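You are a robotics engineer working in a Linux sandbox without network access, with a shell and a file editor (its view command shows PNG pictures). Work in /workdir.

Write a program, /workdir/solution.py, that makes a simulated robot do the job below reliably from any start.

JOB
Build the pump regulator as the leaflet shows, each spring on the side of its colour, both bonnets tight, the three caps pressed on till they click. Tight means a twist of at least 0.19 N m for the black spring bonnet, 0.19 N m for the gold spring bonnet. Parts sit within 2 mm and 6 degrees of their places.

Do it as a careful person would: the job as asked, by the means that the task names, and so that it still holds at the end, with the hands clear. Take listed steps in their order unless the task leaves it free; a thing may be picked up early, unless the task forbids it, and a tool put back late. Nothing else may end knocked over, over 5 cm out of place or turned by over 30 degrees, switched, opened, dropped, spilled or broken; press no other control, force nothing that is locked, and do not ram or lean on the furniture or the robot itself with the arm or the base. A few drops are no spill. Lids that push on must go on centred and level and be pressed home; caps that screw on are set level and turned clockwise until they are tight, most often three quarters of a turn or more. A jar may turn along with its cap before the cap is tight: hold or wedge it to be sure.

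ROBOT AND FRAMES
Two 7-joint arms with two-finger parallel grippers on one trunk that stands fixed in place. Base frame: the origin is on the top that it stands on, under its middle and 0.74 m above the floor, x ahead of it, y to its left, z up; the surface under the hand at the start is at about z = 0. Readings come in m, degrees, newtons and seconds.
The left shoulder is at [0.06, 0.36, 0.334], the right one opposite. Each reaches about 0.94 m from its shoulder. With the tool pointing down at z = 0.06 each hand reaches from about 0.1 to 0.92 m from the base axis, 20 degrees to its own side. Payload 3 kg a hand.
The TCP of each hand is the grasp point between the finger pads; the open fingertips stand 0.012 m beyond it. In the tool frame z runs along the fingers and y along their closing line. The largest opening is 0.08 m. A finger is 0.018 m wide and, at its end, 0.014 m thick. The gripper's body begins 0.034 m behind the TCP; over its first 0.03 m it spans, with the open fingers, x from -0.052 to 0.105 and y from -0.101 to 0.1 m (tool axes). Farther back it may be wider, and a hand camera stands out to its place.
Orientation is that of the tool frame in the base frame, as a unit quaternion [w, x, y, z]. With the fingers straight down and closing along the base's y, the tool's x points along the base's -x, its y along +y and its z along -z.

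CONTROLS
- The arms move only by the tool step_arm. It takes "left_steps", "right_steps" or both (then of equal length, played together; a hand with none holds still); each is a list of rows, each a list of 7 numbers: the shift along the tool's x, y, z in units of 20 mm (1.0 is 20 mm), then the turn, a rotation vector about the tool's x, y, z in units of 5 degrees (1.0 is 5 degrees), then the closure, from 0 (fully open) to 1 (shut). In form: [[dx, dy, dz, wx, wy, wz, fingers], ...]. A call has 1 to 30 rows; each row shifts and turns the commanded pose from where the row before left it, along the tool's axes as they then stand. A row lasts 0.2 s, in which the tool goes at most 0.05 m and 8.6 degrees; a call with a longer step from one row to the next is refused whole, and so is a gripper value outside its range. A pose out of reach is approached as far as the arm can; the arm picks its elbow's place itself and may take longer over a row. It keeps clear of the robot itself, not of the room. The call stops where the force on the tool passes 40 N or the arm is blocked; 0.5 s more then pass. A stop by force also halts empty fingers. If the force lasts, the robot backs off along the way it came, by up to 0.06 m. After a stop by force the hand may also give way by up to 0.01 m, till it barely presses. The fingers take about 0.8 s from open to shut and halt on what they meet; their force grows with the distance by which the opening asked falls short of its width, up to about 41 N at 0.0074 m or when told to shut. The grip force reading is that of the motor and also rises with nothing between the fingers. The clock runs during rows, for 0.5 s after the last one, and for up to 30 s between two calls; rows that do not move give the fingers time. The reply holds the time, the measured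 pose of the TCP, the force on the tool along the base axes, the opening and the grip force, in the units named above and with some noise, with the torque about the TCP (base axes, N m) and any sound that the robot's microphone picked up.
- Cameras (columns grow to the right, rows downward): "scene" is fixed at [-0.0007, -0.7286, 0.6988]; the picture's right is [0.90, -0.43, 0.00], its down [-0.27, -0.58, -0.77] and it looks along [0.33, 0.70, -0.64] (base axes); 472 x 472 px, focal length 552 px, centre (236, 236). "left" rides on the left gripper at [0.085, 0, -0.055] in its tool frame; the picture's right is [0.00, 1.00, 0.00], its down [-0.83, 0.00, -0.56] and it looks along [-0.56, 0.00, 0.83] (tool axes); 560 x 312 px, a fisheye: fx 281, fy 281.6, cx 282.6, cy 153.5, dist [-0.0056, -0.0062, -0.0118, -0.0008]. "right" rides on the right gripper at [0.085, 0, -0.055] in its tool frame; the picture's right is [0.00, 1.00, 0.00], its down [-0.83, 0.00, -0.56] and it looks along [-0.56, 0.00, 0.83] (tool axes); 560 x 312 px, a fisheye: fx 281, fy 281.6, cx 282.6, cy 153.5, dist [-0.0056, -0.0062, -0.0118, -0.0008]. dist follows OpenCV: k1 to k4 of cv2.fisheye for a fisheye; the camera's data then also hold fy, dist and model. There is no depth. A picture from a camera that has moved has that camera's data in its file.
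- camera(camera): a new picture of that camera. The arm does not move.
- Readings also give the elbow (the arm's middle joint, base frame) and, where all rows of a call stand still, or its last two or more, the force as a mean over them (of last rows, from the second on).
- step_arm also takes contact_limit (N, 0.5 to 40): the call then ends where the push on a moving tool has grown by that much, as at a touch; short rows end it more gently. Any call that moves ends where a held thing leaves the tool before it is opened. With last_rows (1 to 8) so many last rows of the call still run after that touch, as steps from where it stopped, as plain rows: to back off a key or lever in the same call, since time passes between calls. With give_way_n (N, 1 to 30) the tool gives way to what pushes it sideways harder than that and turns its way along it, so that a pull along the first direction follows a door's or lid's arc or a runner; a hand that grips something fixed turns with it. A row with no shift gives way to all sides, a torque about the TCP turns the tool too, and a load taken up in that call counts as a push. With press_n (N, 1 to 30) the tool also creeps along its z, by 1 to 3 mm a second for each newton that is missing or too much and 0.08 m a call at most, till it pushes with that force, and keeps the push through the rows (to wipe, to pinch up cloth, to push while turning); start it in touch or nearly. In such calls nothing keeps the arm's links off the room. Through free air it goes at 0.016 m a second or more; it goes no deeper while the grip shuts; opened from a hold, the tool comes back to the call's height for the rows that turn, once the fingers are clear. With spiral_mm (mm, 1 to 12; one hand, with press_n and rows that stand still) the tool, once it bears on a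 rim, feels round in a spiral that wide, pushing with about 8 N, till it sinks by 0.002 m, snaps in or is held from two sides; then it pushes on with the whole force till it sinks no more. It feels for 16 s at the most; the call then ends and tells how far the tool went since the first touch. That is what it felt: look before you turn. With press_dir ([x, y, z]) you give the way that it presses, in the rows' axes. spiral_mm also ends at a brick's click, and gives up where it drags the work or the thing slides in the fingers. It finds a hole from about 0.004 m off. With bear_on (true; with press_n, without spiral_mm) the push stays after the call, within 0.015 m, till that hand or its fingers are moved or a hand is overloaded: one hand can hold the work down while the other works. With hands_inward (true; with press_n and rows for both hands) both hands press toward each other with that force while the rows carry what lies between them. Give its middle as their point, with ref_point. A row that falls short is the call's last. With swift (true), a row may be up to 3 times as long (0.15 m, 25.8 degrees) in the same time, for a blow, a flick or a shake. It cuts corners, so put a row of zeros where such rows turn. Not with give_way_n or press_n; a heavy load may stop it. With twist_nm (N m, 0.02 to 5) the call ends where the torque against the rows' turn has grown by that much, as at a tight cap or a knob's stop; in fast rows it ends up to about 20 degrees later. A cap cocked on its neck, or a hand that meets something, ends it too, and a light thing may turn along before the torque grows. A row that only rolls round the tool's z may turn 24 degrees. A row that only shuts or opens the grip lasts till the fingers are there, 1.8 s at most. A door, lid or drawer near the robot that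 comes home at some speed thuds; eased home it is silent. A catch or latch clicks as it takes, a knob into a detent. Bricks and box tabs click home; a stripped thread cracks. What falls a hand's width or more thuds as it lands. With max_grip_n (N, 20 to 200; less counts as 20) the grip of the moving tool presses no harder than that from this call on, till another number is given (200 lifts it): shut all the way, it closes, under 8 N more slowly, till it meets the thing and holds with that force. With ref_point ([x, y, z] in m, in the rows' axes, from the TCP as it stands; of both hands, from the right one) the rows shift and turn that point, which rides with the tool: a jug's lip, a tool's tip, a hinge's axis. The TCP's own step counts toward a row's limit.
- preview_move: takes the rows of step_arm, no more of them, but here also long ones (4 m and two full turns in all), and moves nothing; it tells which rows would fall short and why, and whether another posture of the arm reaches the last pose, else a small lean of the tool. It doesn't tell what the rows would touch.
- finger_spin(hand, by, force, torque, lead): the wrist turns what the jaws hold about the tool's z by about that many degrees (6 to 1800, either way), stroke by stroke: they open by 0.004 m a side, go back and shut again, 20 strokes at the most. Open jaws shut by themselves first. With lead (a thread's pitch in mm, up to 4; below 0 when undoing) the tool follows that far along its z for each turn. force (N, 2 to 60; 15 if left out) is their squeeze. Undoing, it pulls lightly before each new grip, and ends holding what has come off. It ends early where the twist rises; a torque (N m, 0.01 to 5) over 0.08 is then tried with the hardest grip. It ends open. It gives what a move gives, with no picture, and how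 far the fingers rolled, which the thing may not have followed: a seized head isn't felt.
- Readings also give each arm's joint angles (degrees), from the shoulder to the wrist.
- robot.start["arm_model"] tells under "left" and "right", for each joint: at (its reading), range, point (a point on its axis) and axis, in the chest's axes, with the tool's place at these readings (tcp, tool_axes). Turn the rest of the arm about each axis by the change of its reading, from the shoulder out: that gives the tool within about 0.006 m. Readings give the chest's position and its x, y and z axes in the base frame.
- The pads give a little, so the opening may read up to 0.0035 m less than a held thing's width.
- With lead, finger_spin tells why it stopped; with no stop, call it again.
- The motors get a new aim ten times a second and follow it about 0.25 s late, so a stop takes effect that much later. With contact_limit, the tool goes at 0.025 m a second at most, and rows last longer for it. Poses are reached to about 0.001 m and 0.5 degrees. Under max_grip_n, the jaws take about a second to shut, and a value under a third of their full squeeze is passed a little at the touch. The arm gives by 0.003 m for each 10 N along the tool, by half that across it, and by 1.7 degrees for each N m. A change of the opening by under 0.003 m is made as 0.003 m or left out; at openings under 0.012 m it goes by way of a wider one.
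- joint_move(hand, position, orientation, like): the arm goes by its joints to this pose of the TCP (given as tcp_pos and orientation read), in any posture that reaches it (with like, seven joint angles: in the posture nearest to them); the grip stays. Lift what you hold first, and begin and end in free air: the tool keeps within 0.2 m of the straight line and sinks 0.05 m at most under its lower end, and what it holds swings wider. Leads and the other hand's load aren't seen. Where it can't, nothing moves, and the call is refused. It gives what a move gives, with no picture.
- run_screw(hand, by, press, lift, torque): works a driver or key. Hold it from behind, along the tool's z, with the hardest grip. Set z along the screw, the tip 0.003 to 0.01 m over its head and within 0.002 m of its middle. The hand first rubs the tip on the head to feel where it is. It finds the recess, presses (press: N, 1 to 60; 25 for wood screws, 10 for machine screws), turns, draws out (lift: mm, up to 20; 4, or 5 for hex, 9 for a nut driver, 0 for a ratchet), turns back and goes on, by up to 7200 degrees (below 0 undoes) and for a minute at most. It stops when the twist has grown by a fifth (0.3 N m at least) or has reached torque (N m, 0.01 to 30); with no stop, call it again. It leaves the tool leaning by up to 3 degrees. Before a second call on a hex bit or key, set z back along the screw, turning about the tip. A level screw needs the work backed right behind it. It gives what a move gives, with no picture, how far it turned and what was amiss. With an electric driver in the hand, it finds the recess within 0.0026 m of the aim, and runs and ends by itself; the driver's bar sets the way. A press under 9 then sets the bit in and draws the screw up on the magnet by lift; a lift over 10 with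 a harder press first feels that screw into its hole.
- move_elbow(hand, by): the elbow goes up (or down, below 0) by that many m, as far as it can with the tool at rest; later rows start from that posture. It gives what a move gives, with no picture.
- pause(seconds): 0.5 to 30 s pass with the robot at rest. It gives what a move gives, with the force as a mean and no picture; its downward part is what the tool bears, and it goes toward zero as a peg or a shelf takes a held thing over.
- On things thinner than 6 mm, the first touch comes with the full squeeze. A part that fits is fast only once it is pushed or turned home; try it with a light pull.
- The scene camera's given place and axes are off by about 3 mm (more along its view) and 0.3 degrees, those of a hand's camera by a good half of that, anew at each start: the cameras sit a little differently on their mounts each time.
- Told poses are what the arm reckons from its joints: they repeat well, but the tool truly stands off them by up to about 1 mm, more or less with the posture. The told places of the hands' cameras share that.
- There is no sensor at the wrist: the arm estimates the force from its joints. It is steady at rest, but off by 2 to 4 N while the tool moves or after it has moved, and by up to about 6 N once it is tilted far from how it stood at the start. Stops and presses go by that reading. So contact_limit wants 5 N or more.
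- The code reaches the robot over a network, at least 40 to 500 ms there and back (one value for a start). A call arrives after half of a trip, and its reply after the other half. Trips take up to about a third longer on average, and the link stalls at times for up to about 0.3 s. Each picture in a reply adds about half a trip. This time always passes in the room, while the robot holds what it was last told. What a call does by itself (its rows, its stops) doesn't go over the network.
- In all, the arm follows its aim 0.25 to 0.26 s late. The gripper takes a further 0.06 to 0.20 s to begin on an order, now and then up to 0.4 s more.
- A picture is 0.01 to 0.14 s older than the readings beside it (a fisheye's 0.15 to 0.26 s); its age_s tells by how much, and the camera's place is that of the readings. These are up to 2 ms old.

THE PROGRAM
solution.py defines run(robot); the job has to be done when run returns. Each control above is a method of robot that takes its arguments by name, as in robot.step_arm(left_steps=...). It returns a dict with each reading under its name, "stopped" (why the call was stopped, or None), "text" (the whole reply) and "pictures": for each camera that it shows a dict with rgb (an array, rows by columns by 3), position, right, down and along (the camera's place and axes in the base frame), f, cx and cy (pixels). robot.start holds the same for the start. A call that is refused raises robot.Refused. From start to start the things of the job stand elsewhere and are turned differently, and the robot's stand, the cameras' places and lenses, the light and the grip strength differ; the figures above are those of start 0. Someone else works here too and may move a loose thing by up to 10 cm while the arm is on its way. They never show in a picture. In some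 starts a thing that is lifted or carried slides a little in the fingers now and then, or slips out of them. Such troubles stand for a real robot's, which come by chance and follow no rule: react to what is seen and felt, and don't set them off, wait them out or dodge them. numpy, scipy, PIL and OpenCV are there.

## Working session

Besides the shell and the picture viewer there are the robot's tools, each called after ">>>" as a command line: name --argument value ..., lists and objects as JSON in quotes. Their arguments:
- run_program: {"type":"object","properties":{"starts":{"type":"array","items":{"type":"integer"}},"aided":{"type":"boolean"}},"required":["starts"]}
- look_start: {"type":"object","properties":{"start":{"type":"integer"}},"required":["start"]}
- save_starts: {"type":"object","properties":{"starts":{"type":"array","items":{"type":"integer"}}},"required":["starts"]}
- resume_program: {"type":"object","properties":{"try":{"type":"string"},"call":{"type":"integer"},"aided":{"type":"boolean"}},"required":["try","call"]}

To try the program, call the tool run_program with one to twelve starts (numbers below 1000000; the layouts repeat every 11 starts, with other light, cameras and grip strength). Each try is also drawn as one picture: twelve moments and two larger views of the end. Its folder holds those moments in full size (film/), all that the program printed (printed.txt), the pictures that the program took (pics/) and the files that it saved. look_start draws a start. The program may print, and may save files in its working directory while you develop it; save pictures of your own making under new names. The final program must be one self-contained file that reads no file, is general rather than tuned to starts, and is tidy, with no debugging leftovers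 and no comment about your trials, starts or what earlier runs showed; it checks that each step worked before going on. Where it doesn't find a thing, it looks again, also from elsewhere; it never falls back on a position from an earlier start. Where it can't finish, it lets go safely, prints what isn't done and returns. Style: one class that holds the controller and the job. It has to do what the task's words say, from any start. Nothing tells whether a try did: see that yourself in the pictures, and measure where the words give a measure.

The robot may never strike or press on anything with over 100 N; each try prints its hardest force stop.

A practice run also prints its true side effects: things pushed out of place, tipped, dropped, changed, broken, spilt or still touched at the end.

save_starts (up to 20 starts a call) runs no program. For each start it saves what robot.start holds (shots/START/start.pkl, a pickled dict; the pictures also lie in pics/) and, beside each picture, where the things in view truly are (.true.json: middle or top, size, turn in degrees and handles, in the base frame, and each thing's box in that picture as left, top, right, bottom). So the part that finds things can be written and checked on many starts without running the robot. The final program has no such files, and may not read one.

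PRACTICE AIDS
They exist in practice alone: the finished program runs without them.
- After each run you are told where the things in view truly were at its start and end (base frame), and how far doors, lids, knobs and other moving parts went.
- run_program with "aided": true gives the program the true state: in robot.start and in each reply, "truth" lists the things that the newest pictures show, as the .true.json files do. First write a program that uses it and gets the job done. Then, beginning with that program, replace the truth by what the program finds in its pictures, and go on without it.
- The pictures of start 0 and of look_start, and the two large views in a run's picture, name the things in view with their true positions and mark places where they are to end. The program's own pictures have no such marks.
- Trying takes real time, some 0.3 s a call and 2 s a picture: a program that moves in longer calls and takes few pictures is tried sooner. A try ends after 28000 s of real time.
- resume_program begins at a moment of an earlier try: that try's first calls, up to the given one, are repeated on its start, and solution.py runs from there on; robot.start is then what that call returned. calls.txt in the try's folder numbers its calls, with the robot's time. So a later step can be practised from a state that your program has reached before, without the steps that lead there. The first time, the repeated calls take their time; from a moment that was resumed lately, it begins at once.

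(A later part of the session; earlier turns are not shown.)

```bash
cd /workdir && cat src/40_job.py
```

```text
    # ---------------------------------------------------------------- keeping track of the parts

    def loose(self):
        return [thing for thing in self.things if 'step' not in thing]

    def steps_left(self):
        return [step for step in STEPS if all(thing.get('step') != step for thing in self.things)]

    def missing(self):
        """The kinds of the parts whose place is not known."""
        kinds = [step.kind for step in STEPS]
        for thing in self.things + [self.held] * bool(self.held):
            kinds.remove(thing['kind'])
        return kinds

    def others(self, thing):
        return [other for other in self.things if other is not thing]

    def doubt(self, thing):
        """Forgets where a part is, and has it looked for there."""
        self.things = self.others(thing)
        self.doubts.append(self.middle(thing))

    def fitted(self, step):
        """A step's part in its final place."""
        top = 78 if 'spool' in step.kind else 68
        return dict(kind=step.kind, foot=self.port(step.side) + step.rest * MM * UP, axis=UP,
                    sunk=max(0, top - step.rest), step=step)

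    def clear_arms(self):
        for hand in sorted(SIDE, key=lambda hand: -abs(self.pose(hand)[0][1])):
            places = self.pose(hand)[0] * [1, 1, 0], np.array(READY[:3]) * [1, SIDE[hand], 0]
            self.play(hand, self.rows(hand, [(place + READY[2] * UP, self.frame(0.0)) for place in places], 0.045))
            self.swing(hand, *PARKED)

    def views_from(self, hand, stations):
        """Takes a picture at each station (x, y, z, yaw) that the hand gets to."""
        self.use(hand)
        self.closure[hand] = 0.0
        views = []
        for *place, yaw in stations:
            if self.reachable(hand, self.route(hand, np.array(place), self.frame(yaw))):
                self.travel(hand, np.array(place), self.frame(yaw))
                views.append(self.look(hand))
        return views

    def survey(self, shift=0.0):
        """Looks over the whole bench with both hands, and finds the fixtures and all loose parts anew."""
        views = {hand: self.views_from(hand, [(x - shift, side * (y + shift), z, side * (yaw - 400 * shift))
                                              for x, y, z, yaw in SURVEY]) for hand, side in SIDE.items()}
        if not self.body:
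            self.find_body(sum(views.values(), []))
        if not self.body:
            return
        for hand in reversed(SIDE):
            if 'body' not in self.cameras[hand] and not self.things:
                close = self.views_from(hand, [(*self.port(side)[:2], z, SIDE[hand] * yaw)
                                               for side, z, yaw in CLOSE_UPS])
                self.calibrate(hand, views[hand][2::3] + close)
                views[hand] += close
        views = sum(views.values(), [])
        self.things = [thing for thing in self.things if 'step' in thing]
        self.find_fixtures(views)
        self.find_bench(views)
        self.things += self.detect(views, self.missing())
        tell(self, *self.things)

    def look_round(self, spot):
        """Looks at a spot from three sides, and finds anew the parts that are in doubt there."""
        log('look round', spot)
        views, low = [], max(0.14, self.at_points(self.swollen(self.relief(), 0.03), spot) + 0.02)
        for middle in (0, 120, 240):
            options = [(abs(turn) / 15 - tilt / 10 + 60 * rise, spot * [1, 1, 0] + (low + rise) * UP
                        - short * self.heading(middle + turn), (middle + turn, tilt, 0), 0.08)
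                       for turn in (0, 20, -20, 40, -40) for tilt in (0, -15) for rise in (0, 0.03, 0.07)
                       for short in (0.03, 0.08)]
            found = self.choose(options, self.relief(), hover=0.0)
            if found:
                hand, point, axes, _ = found
                self.closure[hand] = 0.0
                self.travel(hand, point, axes)
                views.append(self.look(hand))
        if views:
            self.review(views)
            self.look_in_port(views, spot)
            self.things += self.detect(views, self.missing(), [(c - 0.2, c + 0.2) for c in spot[:2]])
            tell(self, *self.loose())

    def look_in_port(self, views, spot):
        """Takes note of the next part if it stands in its port; caps and bonnets then still have to be made fast."""
        step = self.steps_left()[0]
        thing = self.fitted(step)
        if step.kind in self.missing() and np.linalg.norm((spot - thing['foot'])[:2]) < 0.05:
            if step.fitting in STANDOFF:
                thing['foot'][2] += STANDOFF[step.fitting] * MM
                del thing['step']
            if self.shows(thing, views):
                self.things.append(thing)

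    def review(self, views):
        """Checks the loose parts and the carriers against fresh views, and doubts those that are gone."""
        for thing in self.loose():
            away = min(np.linalg.norm(self.seen_from(view, self.middle(thing))) for view in views)
            if away < 0.4 and not thing.get('sunk'):
                seen = self.relocate(thing, views)
                log('      review', thing['kind'], round(away, 2), 'fit', round(seen['fit'], 2), 'seen', round(seen['seen'], 2), np.round((seen['foot'] - thing['foot']) * 1000, 1)) if seen['fit'] < 0.7 and seen['seen'] > 0.4 else None
                if seen['seen'] > 0.4 and seen['fit'] < (0.35 if away < 0.25 else -0.2):
                    self.doubt(thing)
        for carrier in self.carriers:
            top = [self.block(carrier, (-70, 70), (-15, 15), (18,))]
            shown = np.concatenate([view['shares']['bench'][self.cover(view, top) & view['clear']] for view in views])
            if len(shown) > 500 and shown.mean() > 0.3 * 255:
                log('      carrier gone', carrier, shown.mean())
                self.stale = True

    def relocate(self, thing, views):
        images = self.colour_evidence(views, PARTS[thing['kind']]['colour'], self.others(thing))
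        return self.match(thing, views, images, 0.006)

    def search(self, step):
        """The loose parts for a step; looks again, first near by and then all over, where something is amiss."""
        for attempt in range(4):
            if attempt:
                self.doubts, self.stale = [], False
                self.survey(0.02 * attempt)
            while self.doubts and not self.stale:
                spot = self.doubts.pop()
                if self.missing():
                    self.look_round(spot)
            if step not in self.steps_left():
                raise self.Upset('the part is in its place already')
            found = [thing for thing in self.loose() if thing['kind'] == step.kind]
            if found and not self.stale:
                return found
        raise self.Failed(f'the {step.kind} is not to be found')

    # ---------------------------------------------------------------- taking and setting down

    def reach(self, hand, place, axes):
        """Travels to a pose, and puts the elbow up there if it has drifted aside."""
        if not self.travel(hand, place, axes):
            self.retire(hand)
            raise self.Upset('the hand did not get there')
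        if abs(self.now[hand + '_joint angles'][2]) > 25:
            self.note(self.robot.move_elbow(hand=hand, by=0.1))
            log('   elbow', self.now[hand + '_joint angles'], self.now['t'], self.pose(hand)[0] - place)

    def confirm(self, thing, views):
        """Trims the place of a part by close views; raises Upset if it is not as it was known."""
        newest = views[-1]
        if self.hidden(thing, newest['at'], newest['tool']):
            newest['clear'] &= ~self.cover(newest, self.fixed_pieces() + self.own_pieces(), 2)
            log('   hidden', [round(self.in_view(view, thing), 2) for view in views])
        self.review([newest])
        if self.doubts or self.stale:
            raise self.Upset('something has been moved')
        if max(self.in_view(view, thing) for view in views) < 0.4:
            return
        seen = thing if thing.get('sunk') else self.relocate(thing, views)
        seen = self.refine(self.refine(seen if seen.get('seen', 1) > 0.5 else thing, views), views, 0.001)
        log('   confirm', thing['kind'], 'fit', round(seen.get('fit', 9), 2), 'seen', round(seen.get('seen', 9), 2), 'edges', round(seen['edges'], 2), np.round((self.middle(seen) - self.middle(thing)) * 1000, 1))
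        tell(self, seen)
        if seen['edges'] > 0.33 and seen.get('fit', 1) > 0.6:
            seen = self.right_way_up(seen, views)
            thing.update(foot=seen['foot'], axis=seen['axis'])
        elif not self.count_like(thing, self.doubted):
            self.doubted.append(thing)
            self.doubt(thing)
            raise self.Upset('the part is not as it seemed')

    def in_view(self, view, thing):
        """How much of a part a view can show."""
        shown = view['clear'][self.cover(view, self.hulls(thing))]
        return shown.sum() / (len(shown) + 1)

    def view_from_above(self, hand, opening):
        """A view of what lies under the fingers, from a little farther ahead if the hand has room there."""
        at, tool = self.pose(hand)
        ahead = at - 0.04 * tool[:, 0] * [1, 1, 0]
        room = self.swollen(np.maximum(self.relief(), self.own), 0.006)
        if -tool[2, 2] < 0.97 or self.depth_in(room, ahead + self.hand_points(opening) @ tool.T) > 0:
            return self.look(hand)
        self.move(hand, ahead, tool)
        view = self.look(hand)
        self.move(hand, at, tool)
        return view

    def pick(self, thing, grasp):
        """Takes a loose part by a chosen grasp and lifts it."""
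        hand, point, axes, opening = grasp
        self.closure[hand] = 1 - opening / 0.08
        way, views = self.way_out(point, axes), []
        self.reach(hand, point + 0.06 * way, axes)
        for height in (0.028, 0.0):
            views.append(self.look(hand) if views else self.view_from_above(hand, opening))
            middle, axis = self.middle(thing), thing['axis']
            self.confirm(thing, views)
            turn = self.wrap(self.bearing(thing['axis']) - self.bearing(axis)) * (self.stance(thing) == 'lying')
            if np.linalg.norm(self.middle(thing) - middle) > 0.003 or abs(turn) > 4 or thing['axis'] @ axis < 0:
                raise self.Upset('the part lies a little otherwise')
            spin = Rotation.from_euler('z', turn, degrees=True).as_matrix()
            point, axes = self.middle(thing) + spin @ (point - middle), spin @ axes
            if self.move(hand, point + height * way, axes, 0.01 if height else 0.005, contact_limit=8):
                state(self, hand, 'TOUCH')
                self.blocked.append((hand, point, self.angles(axes), 25))
                self.back_off(hand, thing, point + 0.06 * way)
            if height:
                self.settle(hand, point + height * way, axes)
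        self.set_jaws(hand, 0.0)
        state(self, hand, 'shut')
        if not self.as_wide_as(hand, thing):
            self.set_jaws(hand, opening)
            self.back_off(hand, thing, point + 0.06 * way)
        self.take_in(hand, thing)
        self.move(hand, point + 0.06 * way, step=0.01)

    def as_wide_as(self, hand, thing):
        """Tells whether the shut fingers stand as far apart as they should on a part."""
        part = PARTS[thing['kind']]
        if self.stance(thing) == 'upright':
            widths = [part['width']]
        elif abs(thing['axis'] @ self.pose(hand)[1][:, 1]) > 0.7:
            widths = [high for _, high, _ in part['rings']]
        else:
            widths = [2 * radius for _, _, radius in part['rings']]
        return any(-3.7 < self.opening(hand) / MM - width < 1.2 for width in widths)

    def back_off(self, hand, thing, place):
        """Gives up a grasp and has the part looked for again."""
        self.move(hand, place, step=0.01)
        self.misjudged.append(thing)
        self.doubt(thing)
        raise self.Upset('the grasp missed')

    def take_in(self, hand, thing):
        """Notes how a part that still rests in its place sits between the shut fingers."""
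        at, tool = self.pose(hand)
        middle, axis = (self.middle(thing) - at) @ tool, thing['axis'] @ tool
        if abs(axis[1]) < 0.7 and abs(tool[2, 1]) < 0.05:
            middle, axis = middle * [1, 0, 1], self.unit(axis * [1, 0, 1])
        self.things = self.others(thing)
        self.held = dict(kind=thing['kind'], foot=middle - axis * self.length(thing['kind']) / 2, axis=axis,
                         width=self.opening(hand))

    def carried(self, at, tool):
        """The held part in the base frame, with the tool at a pose."""
        return dict(kind=self.held['kind'], foot=at + tool @ self.held['foot'], axis=tool @ self.held['axis'])

    def released(self, at, tool):
        """The held part as it comes to rest on the bench when it is let go at a pose."""
        thing = self.carried(at, tool)
        if self.stance(thing) == 'lying':
            return self.posed(thing['kind'], self.middle(thing) * [1, 1, 0], self.bearing(thing['axis']))
        return self.posed(thing['kind'], thing['foot'] * [1, 1, 0], self.stance(thing))

    def sits_fast(self, hand, view):
        """Notes by how much the held part has slid down in the fingers; tells whether they still hold it as before."""
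        at, tool = self.pose(hand)
        thing = self.carried(at, tool)
        drop, _, found = self.fit([view], [(self.hulls(thing, 48), PARTS[thing['kind']]['colour'])], at,
                                  self.shifts(0.008, UP) + self.shifts(0.0006, tool[:, 1]))
        log('   sits', thing['kind'], round(found, 2), np.round(drop * 1000, 1), 'w', self.opening(hand), self.held['width'])
        tell(self, thing)
        if drop[2] < -0.0015 and found > 0.4:
            self.held['foot'] = self.held['foot'] + drop[2] * tool[2]
        return abs(self.opening(hand) - self.held['width']) < 0.002 and found > 0.2

    def set_down(self, hand):
        """Puts the held part where it is easy to take again, upright if the hand allows it."""
        heights = self.relief()
        maps = [self.swollen(heights, margin) for margin in MARGINS]
        found = self.choose(self.resting_options(hand), heights, (hand,), 0.035,
                            lambda *pose: self.handy(self.released(*pose), maps))
        found = found or self.choose(self.resting_options(hand), heights, (hand,), 0.035)
        if not found:
            raise self.Failed(f'there is no room to set the {self.held["kind"]} down')
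        _, point, axes, opening = found
        self.reach(hand, point + 0.035 * UP, axes)
        if not self.move(hand, point + 0.01 * UP, axes, 0.005, contact_limit=6):
            self.move(hand, point - 0.006 * UP, axes, 0.0015, contact_limit=5)
        state(self, hand, 'set down %.1f' % ((self.pose(hand)[0] - point)[2] * 1000))
        self.let_go(hand, opening, self.released(*self.pose(hand)), 0.06)

    def let_go(self, hand, opening, thing, rise):
        self.held = None
        self.things.append(thing)
        self.set_jaws(hand, opening)
        self.move(hand, self.pose(hand)[0] + rise * UP, step=0.01)

    def grasp_for(self, step):
        """The part for a step that is easiest to take, and the grasp; or else a neighbour that is in the way."""
        def ease(thing):
            return next(self.rank(self.grasp_options(thing), self.relief(thing)), (np.inf,))[0]

        def apart(thing):
            return np.linalg.norm(self.middle(thing) - self.middle(things[0]))

        things = self.search(step)
        fit = [hand for hand in SIDE if (hand, step.side) not in self.unfit]
        neighbours = [thing for thing in sorted(self.loose(), key=apart)[1:4] if apart(thing) < 0.13]
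        for thing in (sorted(things, key=ease) if len(things) > 1 else things) + neighbours:
            for hands in (fit, [hand for hand in SIDE if hand not in fit]):
                grasp = hands and self.choose(self.grasp_options(thing), self.relief(thing), hands)
                if grasp:
                    return thing, grasp
        raise self.Failed(f'the {step.kind} is out of reach')

    def fetch(self, step):
        """Gets a step's part into a hand, top up and along the fingers; returns that hand."""
        for _ in range(6):
            thing, grasp = self.grasp_for(step)
            self.pick(thing, grasp)
            lean = np.degrees(np.arccos(-self.held['axis'][2].clip(-1, 1)))
            if thing['kind'] == step.kind and lean < (3 if step.fitting == 'screwed' else 11.5):
                return grasp[0]
            self.set_down(grasp[0])
        raise self.Failed(f'the {step.kind} could not be got ready')

    # ---------------------------------------------------------------- fitting the parts

    def shows(self, thing, views, hidden=()):
        """Tells whether views show a part's colour and outline where it is meant to stand."""
        colour, pieces = PARTS[thing['kind']]['colour'], self.hulls(thing, 48)
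        if not pieces:
            mouth = [self.circle(thing['foot'] * [1, 1, 0] + 0.068 * UP, UP, 0.0065)]
            log('   jet', [self.share(view, colour, mouth) for view in views])
            return max(self.share(view, colour, mouth) for view in views) > 0.15
        _, _, found = self.fit(views, [(pieces, colour)], thing['foot'],
                               self.shifts(0.002, UP) + self.shifts(0.001, (1, 0, 0), (0, 1, 0)), hidden)
        log('   shows', thing['kind'], round(found, 2), [round(self.share(view, colour, pieces, hidden), 2) for view in views])
        return (found > (0.3 if 'spool' in thing['kind'] else 0.38)
                and max(self.share(view, colour, pieces, hidden) for view in views) > 0.45)

    def share(self, view, colour, pieces, hidden=()):
        """How much of what a view shows of some pieces has a colour."""
        shown = view['shares'][colour][self.cover(view, pieces) & view['clear'] & ~self.cover(view, hidden, 2)]
        return shown.sum() / 255 / (len(shown) + 1)

    def present(self, hand, step):
        """Holds the part upright over its port; returns the tool's pose at which the foot meets the rim."""
        tilts, askew = self.holding_tilt(90)
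        tilt, rim = tilts[askew.argmin()], self.port(step.side) + step.rim * MM * UP
        options = [(abs(yaw) / 5, rim + 0.003 * UP - self.frame(yaw, tilt) @ self.held['foot'], (yaw, tilt, 0),
                    self.opening(hand) + 0.012) for yaw in range(-180, 180, 20)]
        found = self.choose(options, self.relief(), (hand,), 0.02)
        if not found:
            self.unfit.append((hand, step.side))
            raise self.Upset('this hand cannot bring the part to its port')
        _, point, axes, _ = found
        self.reach(hand, point + 0.025 * UP, axes)
        view = self.look(hand)
        if not self.sits_fast(hand, view):
            raise self.Upset('the part has slid in the fingers')
        stack = [thing for thing in self.things if 'step' in thing and thing['step'].side == step.side]
        if stack and stack[-1]['step'].fitting == 'laid':
            if not self.shows(stack[-1], [view], self.hulls(self.carried(*self.pose(hand)))):
                self.doubt(stack[-1])
                raise self.Upset('the part below has been knocked off')
        return rim - axes @ self.held['foot'], axes

    def lower(self, hand, step, entry, axes):
        """Lowers the held part past its rim, feeling for the opening; tells whether it has gone in."""
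        firm = step.fitting in ('sunk', 'snapped') or step.kind == 'spring seat'
        inside = entry[2] - (step.rim - step.inside) * MM
        for x, y in WIDE_AIMS if firm else FINE_AIMS:
            place = entry + axes @ [x, y, 0] * MM * [1, 1, 0]
            self.move(hand, place + 0.004 * UP, axes, 0.005)
            self.settle(hand, place + 0.004 * UP, axes)
            self.move(hand, place - (step.rim - step.low) * MM * UP, axes, 0.002, contact_limit=5)
            state(self, hand, 'peck %s sunk %.1f of %.1f' % ((x, y), (entry[2] - self.pose(hand)[0][2]) * 1000, step.rim - step.inside))
            if firm and self.pose(hand)[0][2] > inside:
                self.play(hand, self.still(hand, 2), press_n=6, spiral_mm=3, press_dir=(-axes[2]).tolist())
                state(self, hand, 'spiral sunk %.1f' % ((entry[2] - self.pose(hand)[0][2]) * 1000))
                log('   ', [l for l in self.now['text'].split('\n') if not l.startswith(('left', 'right', 'chest', 't:', 'truth'))][:4])
            if self.pose(hand)[0][2] < inside and (step.fitting != 'snapped' or self.press_home(hand)):
                return True
            self.move(hand, self.pose(hand)[0] * [1, 1, 0] + (entry[2] + 0.004) * UP, axes, 0.005)
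        return False

    def press_home(self, hand):
        """Presses straight down, harder and harder, till a click is heard."""
        for push in (16, 23, 30):
            if not self.clicked:
                self.play(hand, self.still(hand, 8), press_n=push, press_dir=(-self.pose(hand)[1][2]).tolist())
                state(self, hand, 'press %d' % push)
        return self.clicked

    def stands_twist(self, hand):
        """Tells whether the bonnet between the fingers stands against being turned on."""
        self.set_jaws(hand, 0.0)
        stop = self.play(hand, [[0, 0, 0, 0, 0, 0.2, 1.0]] * 15, twist_nm=TWIST)
        state(self, hand, 'twist')
        return 'torque' in str(stop)

    def screw_down(self, hand):
        """Runs the bonnet between the fingers down; tells whether it got tight."""
        self.held, turned = None, 0.0
        for _ in range(6):
            self.note(self.robot.finger_spin(hand=hand, by=720, force=30, torque=TWIST, lead=PITCH))
            turned += self.now['fingers rolled']
            state(self, hand, 'spin %s' % self.now.get('fingers rolled'))
            if self.now['stopped'] and turned > LEAST_TURN and self.stands_twist(hand):
                return True
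        return False

    def insert(self, hand, step):
        """Fits the held part to its port, lets go of it and checks that it is in place."""
        entry, axes = self.present(hand, step)
        thing, width = self.fitted(step), self.opening(hand)
        self.clicked = False
        if not self.lower(hand, step, entry, axes):
            raise self.Upset('the part did not go in')
        tight = step.fitting != 'screwed' or self.screw_down(hand)
        self.let_go(hand, width + 0.014, thing, 0.035)
        if not tight:
            self.things.pop()
            raise self.Failed(f'the {step.kind} does not get tight')
        if step.fitting not in STANDOFF:
            if not self.hulls(thing):
                yaw = self.angles(axes)[0]
                self.move(hand, self.port(step.side) + 0.125 * UP + 0.06 * self.heading(yaw), self.frame(yaw))
            if not self.shows(thing, [self.look(hand)]):
                self.doubt(thing)
                raise self.Upset('the part is not in its place')

    def work(self):
        """Takes the steps in their order, and begins a step again when it is upset."""
        tries = dict.fromkeys(STEPS, 0)
        while self.steps_left():
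            step = self.steps_left()[0]
            log('=====', step.kind, step.side, self.now['t']) if not tries[step] else None
            tries[step] += 1
            if tries[step] > 20:
                raise self.Failed(f'the {step.kind} could not be fitted')
            try:
                if self.held:
                    self.set_down(self.active)
                self.insert(self.fetch(step), step)
            except self.Upset as upset:
                log('UPSET', upset)

    def run(self):
        try:
            self.clear_arms()
            self.survey()
            self.work()
        except (self.Failed, self.robot.Refused) as reason:
            print(f'Not done ({reason}): ' + ', '.join(step.kind for step in self.steps_left()))
        self.withdraw()
        log('END', self.now['t'])

    def withdraw(self):
        """Sets down what is still held and takes the hand clear."""
        try:
            if self.held:
                self.set_down(self.active)
        except (self.Failed, self.Upset, self.robot.Refused) as reason:
            print(f'Could not set the part down: {reason}')
        if self.active:
            self.retire(self.active, PARKED)


def run(robot):
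    Assembler(robot).run()
```

```bash
cd /workdir && sed -n 205,365p src/10_core.py
```

```text
        """A height map with all things grown by a margin; the bare bench stays as it is."""
        size = 2 * int(round(margin / MAP_CELL)) + 1
        wide = cv2.dilate(heights, cv2.getStructuringElement(cv2.MORPH_ELLIPSE, (size, size)))
        return np.where(wide > 0, wide + margin, 0)

    @staticmethod
    def hand_points(opening):
        """Points on the hand's faces, in the tool frame."""
        half = opening / MM / 2
        prisms = [(-width, width, outline, 11) for width, outline in HAND]
        for sign in (1, -1):
            prisms += [(sign * half, sign * (half + 14), [(-9, 12), (9, 12), (9, -9), (-9, -9)], 7),
                       (sign * (half + 12), sign * (half + 27), [(-10, -20), (10, -20), (10, -34), (-10, -34)], 10)]
        points = []
        for left, right, outline, pitch in prisms:
            corners = np.array(outline, float)
            rim = np.vstack([np.linspace(a, b, int(np.linalg.norm(b - a) / pitch) + 1, endpoint=False)
                             for a, b in zip(corners, np.roll(corners, -1, 0))])
            points += [np.insert(rim, 1, y, 1) for y in np.linspace(left, right, int(abs(right - left) / pitch) + 2)]
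            points += [np.insert((rim[::2] + corners.mean(0)) / 2, 1, y, 1) for y in (left, right)]
        return np.vstack(points) * MM

    def arm_points(self, hand, joints):
        """Points on the underside of the wrist and forearm, for rows of joint angles."""
        tcp, tool, points, axes = self.forward(hand, joints)
        elbow, wrist, pin = points[:, 3], points[:, 5], axes[:, 5]
        centres = [tcp - 0.207 * tool[:, :, 2], wrist + 0.06 * pin, wrist - 0.06 * pin]
        centres += [wrist + share * (elbow - wrist) for share in (0.25, 0.5, 0.75)]
        ball = np.vstack([self.circle(-UP * np.sin(dip), UP, np.cos(dip), 14) for dip in (0, 0.5, 0.9, 1.3)])
        return np.concatenate([centre[:, None] + 0.062 * ball for centre in centres], 1)

    def depth_in(self, heights, points):
        """By how much each set of points has to rise to be clear of a height map."""
        return (self.at_points(heights, points) - points[..., 2]).max(-1)

    def clearance(self, maps, points):
        """The widest of the margins that each set of points keeps."""
        return np.max([np.where(self.depth_in(heights, points) < 0, margin, 0)
                       for margin, heights in zip(MARGINS, maps)], 0)

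    def hidden(self, thing, places, frames):
        """For poses of the tool, whether the robot or a fixture hides some of a part from the hand's camera."""
        start = self.middle(thing) * [1, 1, 0] + (thing['foot'][2] + thing.get('sunk', 0) * MM) * UP
        sights = np.linspace(start, places + frames @ EYE, 20, axis=-2)[..., 2:, :]
        return self.depth_in(np.maximum(self.height_map(self.fixed_pieces()), self.own), sights) > 0

    def way_out(self, places, frames):
        """The way out of a grasp: straight up, but aslant where the tool leans far over to get close to the robot."""
        posts = np.array([np.zeros(3), *(self.shoulder(hand) for hand in SIDE)])
        close = np.linalg.norm((places[..., None, :] - posts)[..., :2], axis=-1).min(-1, keepdims=True) < 0.135
        return UP - (close & (frames[..., 2:, 0] > 0.5)) * frames[..., 2] * [1.2, 1.2, 0]

    # ---------------------------------------------------------------- motion

    def pose(self, hand):
        w, x, y, z = self.now[hand + '_orientation']
        return np.array(self.now[hand + '_tcp_pos']), Rotation.from_quat([x, y, z, w]).as_matrix()

    def opening(self, hand):
        return self.now[hand + '_grip_width']

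    def force(self, hand):
        return np.array(self.now[hand + '_contact_force'])

    def rows(self, hand, poses, step, turn=8.0):
        """Rows that lead from the present pose through the given ones."""
        place, axes = self.pose(hand)
        rows = []
        for goal, goal_axes in poses:
            spin = Rotation.from_matrix(axes.T @ goal_axes).as_rotvec()
            count = max(1, int(np.ceil(max(np.linalg.norm(goal - place) / step,
                                           np.degrees(np.linalg.norm(spin)) / turn))))
            for k in range(count):
                tool = axes @ Rotation.from_rotvec(spin * k / count).as_matrix()
                shift = tool.T @ (goal - place) / count / 0.02
                rows.append([*shift.tolist(), *(np.degrees(spin) / count / 5).tolist(), self.closure[hand]])
            place, axes = goal, goal_axes
        return rows

    def still(self, hand, count=1):
        return [[0.0] * 6 + [self.closure[hand]]] * count

    def note(self, reply):
        """Takes in the readings of a call; raises Upset if the held part has left the fingers."""
        self.now = reply
        log('   heard', reply['heard']) if reply.get('heard') else None
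        self.clicked |= any(sound in str(reply.get('heard')) for sound in ('snap', 'click'))
        if self.held and self.opening(self.active) < 0.003:
            log('LOST', self.held['kind'], self.pose(self.active)[0], reply['stopped'])
            self.held = None
            self.doubts.append(self.pose(self.active)[0])
            raise self.Upset('the part has slipped out')

    def play(self, hand, rows, **options):
        """Runs rows; returns why they were stopped, or None."""
        for first in range(0, len(rows), 30):
            self.note(self.robot.step_arm(**{hand + '_steps': rows[first:first + 30]}, **options))
            if self.now['stopped']:
                return self.now['stopped']
        return None

    def move(self, hand, place, axes=None, step=0.02, **options):
        axes = self.pose(hand)[1] if axes is None else axes
        return self.play(hand, self.rows(hand, [(place, axes)], step), **options)

    def settle(self, hand, place, axes, within=0.6 * MM):
        """Takes out what the arm lags behind a pose in free air."""
        for _ in range(2):
            at, tool = self.pose(hand)
            askew = np.degrees(Rotation.from_matrix(tool.T @ axes).magnitude())
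            if np.linalg.norm(at - place) < within and askew < 0.6:
                break
            self.move(hand, place, axes, 0.01)

    def set_jaws(self, hand, opening, **options):
        self.closure[hand] = float(np.clip(1 - opening / 0.08, 0, 1))
        self.play(hand, self.still(hand), **options)

    def route(self, hand, goal, goal_axes):
        """Poses that swing the tool about its shoulder to a goal, no higher than the bench's things ask."""
        start, axes = self.pose(hand)
        yaw, tilt, roll = np.transpose([self.angles(axes), self.angles(goal_axes)])
        base, side = self.shoulder(hand), SIDE[hand]
        reach = [np.linalg.norm((p - base)[:2]) for p in (start, goal)]
        azimuth = np.array([self.bearing(p - base) for p in (start, goal)])
        wrist = self.wrap(side * (yaw - azimuth), np.array([self.now[hand + '_joint angles'][6], -45]))
        count = int(min(22, max(np.linalg.norm(goal - start) / 0.045, np.ptp(wrist) / 16,
                                np.ptp(azimuth) / 8, np.ptp(tilt) / 8))) + 1
        share = np.linspace(0, 1, 3 * count + 1)
        swing, radius, wrist, tilt, roll, level = (np.interp(share, (0, 1), ends) for ends in
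                                                   (azimuth, reach, wrist, tilt, roll, (start[2], goal[2])))
        if count > 4:
            radius = np.maximum(radius, np.interp(share, (0, 0.2, 0.8, 1), (reach[0], 0.31, 0.31, reach[1])))
        places = base + radius[:, None] * np.array([self.heading(a) for a in swing])
        frames = self.frame(swing + side * wrist, tilt, roll)
        points = self.hand_points(max(self.opening(hand), 0.08 * (1 - self.closure[hand])))
        if self.held:
            points = np.vstack([points, *self.hulls(self.held)])
        wide = self.swollen(self.relief(), 0.016)
        cloud = places[:, None] + points @ frames.transpose(0, 2, 1)
        need = np.maximum(level, self.depth_in(np.maximum(wide, np.minimum(self.own_maps[-1], 0.15)), cloud) + 0.008)
        need = np.max([np.pad(need, 3, 'edge')[k:k + len(need)] for k in range(7)], 0)
        places[:, 2] = np.minimum(np.maximum.accumulate(need), np.maximum.accumulate(need[::-1])[::-1])
        places, frames = places[::3], frames[::3]
        joints, _ = self.inverse(hand, places, frames)
        places[:, 2] += max(0.0, self.depth_in(wide, self.arm_points(hand, joints)).max())
        return list(zip(places, frames)) + [(goal, goal_axes)]

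    def reachable(self, hand, poses):
        try:
            reply = self.robot.preview_move(**{hand + '_steps': self.rows(hand, poses, 9.0, 179.0)})
        except self.robot.Refused:
            return False
        log('   preview', len(poses), reply['text'][:130].replace('\n', ' ')) if 'fall short' in reply['text'] else None
        return not any('fall short' in key for key in reply)

    def travel(self, hand, goal, axes):
        """Takes the tool to a pose in free air."""
        poses = self.route(hand, goal, axes)
        stop = self.play(hand, self.rows(hand, poses, 0.03 if self.held else 0.045))
        miss = np.linalg.norm(self.pose(hand)[0] - goal)
```

```bash
cd /workdir && cat src/20_see.py src/99_dev.py; cat dev/sum.py; cat build.sh; cat dev/lg.sh
```

```text
    # ---------------------------------------------------------------- pictures

    def look(self, hand):
        self.note(self.robot.pause(seconds=0.5))
        reply = self.robot.camera(camera=hand)
        keep(self, hand, reply)
        return self.view(hand, reply['pictures'][hand])

    @staticmethod
    def lens_map(picture):
        """For each pixel of a view, where it lies in the fisheye picture."""
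        lens = np.array([[picture['f'], 0, picture['cx']], [0, picture['fy'], picture['cy']], [0, 0, 1]])
        ideal = np.array([[VIEW_FOCUS, 0, VIEW_SIZE[0] / 2], [0, VIEW_FOCUS, VIEW_SIZE[1] / 2], [0, 0, 1]])
        return cv2.fisheye.initUndistortRectifyMap(lens, np.array(picture['dist'], float), np.eye(3), ideal,
                                                   tuple(VIEW_SIZE.tolist()), cv2.CV_32FC1)

    def view(self, hand, picture):
        """A picture made ready for use: straightened, balanced and sorted by colour."""
        camera = self.cameras[hand]
        if 'lens' not in camera:
            camera['lens'] = self.lens_map(picture)
        rgb = cv2.remap(np.asarray(picture['rgb'], np.uint8), *camera['lens'], cv2.INTER_CUBIC)
        framed = cv2.remap(np.ones(picture['rgb'].shape[:2], np.uint8), *camera['lens'], cv2.INTER_NEAREST)
        at, tool = self.pose(hand)
        axes = Rotation.from_matrix(np.array([picture[key] for key in ('right', 'down', 'along')]).T).as_matrix()
        view = dict(hand=hand, at=at, tool=tool, place=(picture['position'] - at) @ tool, axes=tool.T @ axes)
        fingers = [at + piece @ tool.T for piece in self.finger_pieces(self.opening(hand))]
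        view['clear'] = (cv2.erode(framed, np.ones((7, 7), np.uint8)) > 0) & ~self.cover(view, fingers, 3)
        view['robot'] = self.cover(view, self.own_pieces() + self.link_pieces(hand), 5)
        if 'bench' not in camera:
            area = self.cover(view, [self.block(ORIGIN, (100, 440), (-500, 550), (0,))]) & view['clear']
            camera['bench'] = np.median(rgb[area] / (rgb[area].mean(1, keepdims=True) + 1), 0).astype(np.float32)
        shares = self.colour_shares(rgb / camera['bench'])
        return dict(view, rgb=rgb, shares={name: (255 * share).astype(np.uint8) for name, share in shares.items()})

    @classmethod
    def colour_shares(cls, rgb):
        """For each colour and for the bare bench, how much of each pixel shows it."""
        red, green, blue = cv2.split(cv2.GaussianBlur(rgb, (0, 0), 0.8))
        tint = 3 * np.dstack([red - green, green - blue]) / (red + green + blue + 12)[..., None]
        nearest = (tint @ cls.unit(np.array([COLOURS[name] for name in FAINTEST], np.float32)).T).argmax(2)
        strength = cv2.magnitude(tint[..., 0], tint[..., 1])
        share = np.clip(strength / np.array(list(FAINTEST.values()), np.float32)[nearest] - 0.5, 0, 1)
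        shares = {name: share * (nearest == k) for k, name in enumerate(FAINTEST)}
        shares['blue'] = shares['grey'] * np.clip((strength - 0.41) / 0.18, 0, 1)
        shares['grey'] = shares['grey'] - shares['blue']
        return {**shares, 'bench': 1 - share}

    @staticmethod
    def finger_pieces(opening):
        half = opening / MM / 2
        sections = [[(9, half, half + 14, 12), (10, half - 1, half + 16, -10)],
                    [(10, half + 2, half + 16, -8), (11, half + 10, half + 34, -34)]]
        return [np.array([(x, sign * y, z) for width, inner, outer, z in section for x in (-width, width)
                          for y in (inner, outer)]) * MM for section in sections for sign in (1, -1)]

    def link_pieces(self, looking):
        """Convex pieces round the links of both arms and round the other hand."""
        ball = np.vstack([self.circle(UP * np.sin(rise), UP, np.cos(rise), 8) for rise in (-1.1, -0.4, 0.4, 1.1)])
        pieces = []
        for hand in SIDE:
            tcp, _, points, _ = self.forward(hand, np.radians([self.now[hand + '_joint angles']]))
            links = [(points[0, 1], points[0, 3], 0.085)]
            if hand != looking:
                links += [(points[0, 3], points[0, 5], 0.08), (points[0, 5], tcp[0], 0.12)]
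            pieces += [np.vstack([start + radius * ball, end + radius * ball]) for start, end, radius in links]
        return pieces

    def seen_from(self, view, points):
        """Points in the frame of a view's camera, its mounting error taken out."""
        camera = self.cameras[view['hand']]
        local = ((points - view['at']) @ view['tool'] - camera['offset']) @ camera['turn']
        return (local - view['place']) @ view['axes']

    @staticmethod
    def flatten(local):
        return VIEW_FOCUS * local[..., :2] / np.maximum(local[..., 2:], 0.005) + VIEW_SIZE / 2

    def project(self, view, points):
        return self.flatten(self.seen_from(view, points))

    def outline(self, view, piece):
        """The convex outline of a piece in a view, cut off just before the camera."""
        local = self.seen_from(view, piece)
        front, back = local[local[:, 2] > 0.01], local[local[:, 2] <= 0.01]
        if len(back):
            share = (front[:, None, 2:] - 0.01) / (front[:, None, 2:] - back[:, 2:])
            front = np.vstack([front, (front[:, None] + share * (back - front[:, None])).reshape(-1, 3)])
        return cv2.convexHull(self.flatten(front).astype(np.float32))[:, 0] if len(front) > 2 else None

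    def cover(self, view, pieces, margin=0):
        """The pixels that some pieces cover."""
        mask = np.zeros(VIEW_SIZE[::-1], np.uint8)
        for outline in (self.outline(view, piece) for piece in pieces):
            if outline is not None:
                cv2.fillPoly(mask, [np.round(outline).astype(np.int32)], 1)
        return cv2.dilate(mask, cv2.getStructuringElement(cv2.MORPH_ELLIPSE, (2 * margin + 1,) * 2)) > 0

    @staticmethod
    def sample(image, pixels):
        pixels = pixels.astype(np.float32)
        return cv2.remap(image, pixels[..., 0], pixels[..., 1], cv2.INTER_LINEAR).astype(np.float32)

    # ---------------------------------------------------------------- fitting edges

    def rim_points(self, view, pieces, spacing=3.0):
        """Points along the joint outline of convex pieces, and its outward normals in the view."""
        outlines, points, normals = [self.outline(view, piece) for piece in pieces], [], []
        for piece, own in zip(pieces, outlines):
            if self.seen_from(view, piece)[:, 2].min() < 0.015:
                continue
            flat = self.project(view, piece).astype(np.float32)
            order = cv2.convexHull(flat, returnPoints=False)[:, 0]
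            order = np.append(order, order[0])
            sides = np.diff(flat[order], axis=0)
            along = np.append(0, np.cumsum(np.linalg.norm(sides, axis=1)))
            stations = np.arange(spacing / 2, along[-1], max(spacing, along[-1] / 120))
            side = np.searchsorted(along, stations) - 1
            spots = np.stack([np.interp(stations, along, values) for values in piece[order].T], 1)
            outward = self.unit(sides[side, ::-1] * [1, -1])
            beyond = self.project(view, spots) + 1.5 * outward
            bare = [all(other is own or other is None or cv2.pointPolygonTest(other, tuple(pixel), False) < 0
                        for other in outlines) for pixel in beyond]
            points.append(spots[bare])
            normals.append(outward[bare])
        return np.vstack([np.zeros((0, 3))] + points), np.vstack([np.zeros((0, 2))] + normals)

    def edge_response(self, view, pixels, normals, colour, offsets):
        """How much each offset along the normals looks like the edge of a thing of that colour."""
        line = pixels[:, None] + offsets[:, None] * normals[:, None]
        along = np.array([-1.5, 0, 1.5])[:, None, None, None] * (normals[:, ::-1] * [1, -1])[:, None]
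        inner, outer = (sum(self.sample(view['rgb'], line + shift + step * normals[:, None]) for shift in along)
                        / self.cameras[view['hand']]['bench'] for step in (-1, 1))
        change = (inner - outer) / (inner.mean((1, 2), keepdims=True) + 40)
        bright = change.mean(2)
        if colour in ('light', 'dark'):
            response = np.maximum(bright if colour == 'light' else -bright, 0)
        else:
            tint = -np.diff(change, axis=2)
            toward = tint @ self.unit(np.array(COLOURS[colour]))
            inside = self.sample(view['shares'][colour], line - 2 * normals[:, None]) / 255
            outside = self.sample(view['shares']['bench'], line + 3 * normals[:, None]).max(1, keepdims=True) / 255
            response = 2 * np.maximum(toward, 0) + (0.7 - 0.55 * outside) * np.abs(bright) * (colour == 'grey')
            response *= 0.2 + 0.8 * inside
        return response / (response.max(1, keepdims=True) + 0.06)

    def align(self, views, shapes, moves, hidden=()):
        """Fits shapes (pieces, colour) to the edges in views.

        moves(view) lists the widest motion that is tried in each direction, as a shift and a turn about the origin.
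        Returns how much of each motion it took, and how much of the outline was found."""
        offsets, slopes, responses = np.arange(-24, 24.1, 0.25), [], []
        for view in views:
            usable = (view['clear'] & ~self.cover(view, hidden, 2)).astype(np.float32)
            motion = np.array(moves(view))
            for pieces, colour in shapes:
                points, normals = self.rim_points(view, pieces)
                pixels = self.project(view, points)
                seen = self.sample(usable, pixels[None])[0] > 0.5 if len(points) else []
                if np.any(seen):
                    points, normals, pixels = points[seen], normals[seen], pixels[seen]
                    nudged = points + 0.01 * (motion[:, None, :3] + np.cross(motion[:, None, 3:], points))
                    slope = 100 * ((self.project(view, nudged) - pixels) * normals).sum(2)
                    slopes.append(np.vstack([slope, np.full(len(points), 0.8)]))
                    near = np.abs(offsets) < np.linalg.norm(slope, axis=0).max() + 3
                    responses.append(np.zeros((len(points), len(offsets)), np.float32))
                    responses[-1][:, near] = self.edge_response(view, pixels, normals, colour, offsets[near])
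        if sum(len(response) for response in responses) < 12:
            return np.zeros(len(motion)), 0.0
        amounts, found = self.best_fit(np.hstack(slopes), np.vstack(responses), offsets)
        return amounts[:-1], found

    @staticmethod
    def best_fit(slopes, responses, offsets):
        """The amounts of motion that carry most outline points onto edges: a wide search, then least squares."""
        def score(tries, blur):
            index = np.clip(np.round((tries @ slopes - offsets[0]) * 4).astype(int), 0, len(offsets) - 1)
            return cv2.GaussianBlur(responses, (0, 1), blur)[np.arange(len(responses)), index].mean(-1)

        dice, best = np.random.default_rng(0), np.zeros(len(slopes))
        for width, blur in ((1.0, 5.0), (0.5, 3.0), (0.25, 2.0), (0.12, 1.0)):
            tries = np.clip(best + width * dice.uniform(-1, 1, (800, len(best))), -1, 1)
            tries[0] = best
            best = tries[np.argmax(score(tries, blur) - 0.01 * (tries ** 2).sum(1))]
        for window in np.linspace(1.5, 0.9, 14):
            pull = responses ** 3 * np.exp(-0.5 * ((offsets - (best @ slopes)[:, None]) / window) ** 2)
            trust = pull.sum(1) + 1e-9
            weighted = slopes * trust / trust.max()
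            best = np.linalg.solve(weighted @ slopes.T + 0.15 * np.eye(len(best)), weighted @ (pull @ offsets / trust))
        return best, float(score(best, 0.5))

    @staticmethod
    def shifts(size, *directions):
        return [np.append(size * np.asarray(direction), (0, 0, 0)) for direction in directions]

    @staticmethod
    def turns(degrees, pivot, *axes):
        return [np.radians(degrees) * np.append(np.cross(pivot, axis), axis) for axis in axes]

    def fit(self, views, shapes, pivot, moves, hidden=()):
        """Aligns shapes that move as one; returns the pivot's shift, the turn and how much outline was found."""
        amounts, found = self.align(views, shapes, lambda view: moves, hidden)
        shift, spin = np.split(amounts @ moves, 2)
        return shift + np.cross(spin, pivot), Rotation.from_rotvec(spin).as_matrix(), found


np.set_printoptions(precision=4, suppress=True, linewidth=200)
OWN = {}
LOG = open('log.txt', 'w')
COUNT = [0]
def log(*a):
    print(*a, file=LOG, flush=True)

def keep(self, hand, reply):
    import pickle, sys
    COUNT[0] += 1
    f = sys._getframe(2)
    tag = f.f_code.co_name
    state = {k: getattr(self, k, None) for k in ('things', 'carriers', 'body', 'leaflet', 'held', 'stack')}
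    state['things'] = [dict(t, step=tuple(t['step'])) if 'step' in t else t for t in state['things']]
    state['cameras'] = {h: {k: v for k, v in c.items() if k != 'lens'} for h, c in self.cameras.items()}
    pickle.dump(dict(pic=reply['pictures'][hand], truth=reply.get('truth'), now={k: v for k, v in self.now.items() if k not in ('pictures', 'truth', 'text')}, hand=hand, tag=tag, state=state), open('s%03d_%s.pkl' % (COUNT[0], tag), 'wb'))
    log('  [pic %d %s t=%s]' % (COUNT[0], tag, self.now['t']))
    self.truth = reply.get('truth')
    for t in self.truth or []: TRUTH.setdefault(t['name'], []).append((COUNT[0], t))

TRUTH = {}
def tell(self, *things):
    for thing in things:
        c = TRUTH.get(thing['kind'], [])[-6:]
        m = self.middle(thing)
        if c:
            n, t = min(c, key=lambda e: np.linalg.norm(m - e[1]['centre']) + 1e-3 * (COUNT[0] - e[0]))
            log('         truth', thing['kind'], self.stance(thing), m, 'err', np.round((m - t['centre']) * 1000, 1), 'tilt', t['tilt'], 'age', COUNT[0] - n)
        else:
            log('         known', thing['kind'], self.stance(thing), m)

def state(self, hand, tag):
    log('  ', tag, self.pose(hand)[0], 'F', self.force(hand), 'T', self.now[hand + '_torque'], 'w', self.opening(hand), self.now[hand + '_grasp_force'], self.now['stopped'], 't', self.now['t'])
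"""One compact report per run: only what was out of the ordinary, and the extremes of the checks."""
import sys,re,glob,collections
for run in sys.argv[1:]:
  for d in sorted(glob.glob('/workdir/runs/'+run+'*')):
    L=open(d+'/log.txt').read().replace('np.float64','').replace('np.float32','').split('\n')
    step='survey'; ev=collections.OrderedDict(); lo={}; pecks=collections.Counter(); press={}; spin=collections.Counter(); end=''; cal=[]
    def low(k,v): lo[k]=min(lo.get(k,9),v)
    def add(x): ev.setdefault(step,[]).append(x)
    for l in L:
        w=l.split()
        if not w: continue
        if w[0]=='=====': step=' '.join(w[1:-1])
        elif w[0]=='UPSET': add(' '.join(w[1:]).replace('the part ',''))
        elif w[0] in('LOST','TOUCH'): add(w[0])
        elif w[0]=='look' : add('LR')
        elif w[0]=='set': add('set'+w[2])
        elif w[0]=='leaflet' and step!='survey': add('SURVEY')
        elif w[0]=='calibrated': cal.append(round(float(w[-1]),2))
        elif w[0]=='peck': pecks[step]+=1
        elif w[0]=='press': press[step]=w[1]
        elif w[0]=='spin': spin[step]+=float(w[1])
        elif w[0]=='twist' and 'torque grew' not in l: add('NOT TIGHT')
        elif w[0]=='travel' and (' None ' not in l or float(re.search(r'miss (\S+)',l).group(1))>0.008): add('TRAVEL '+l[l.index('miss'):][:70])
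        elif w[0]=='swing' and ' None ' not in l: add('SWING')
        elif w[0] in('sits','shows'):
            m=re.match(r'\s*\w+ ([a-z ]+) ([0-9.]+)',l); low(w[0]+' '+m.group(1).split()[-1],float(m.group(2)))
            if w[0]=='sits':
                z=float(re.search(r'\[([^\]]*)\]',l).group(1).split()[2])
                if z<-1.5: add('slid %.1f'%z)
        elif w[0]=='confirm': low('confirm',float(re.search(r'edges (\S+)',l).group(1)))
        elif w[0]=='END': end=w[1]
    print('##',d.split('/')[-1],'L%d'%(int(d.split('start')[1])%11),'end',end,'cal',cal,'press',list(press.values()),'spin',[int(v) for v in spin.values()],'pecks',{k:v for k,v in pecks.items() if v>1})
    print('   low',{k:v for k,v in lo.items() if v<0.5})
    for k,v in ev.items():
        if not (len(v)==1 and v[0].startswith('set')): print('   ',k,':',', '.join(v)[:420])
#!/bin/bash
# dev build: numbered sources plus optional experiment file
cd /workdir; cat $(ls src/[0-9]*.py) "$@" > solution.py; python3 -m py_compile solution.py
#!/bin/bash
# compact log view: dev/lg.sh run [from-pattern] [lines]
sed -e 's/np.float64//g; s/np.float32//g' /workdir/runs/$1/log.txt | grep -v -E '^travel|^chosen|^  try|\[pic' | awk -v p="$2" 'p=="" || $0 ~ p {f=1} f' | head -${3:-60} | cut -c1-${4:-190}
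```

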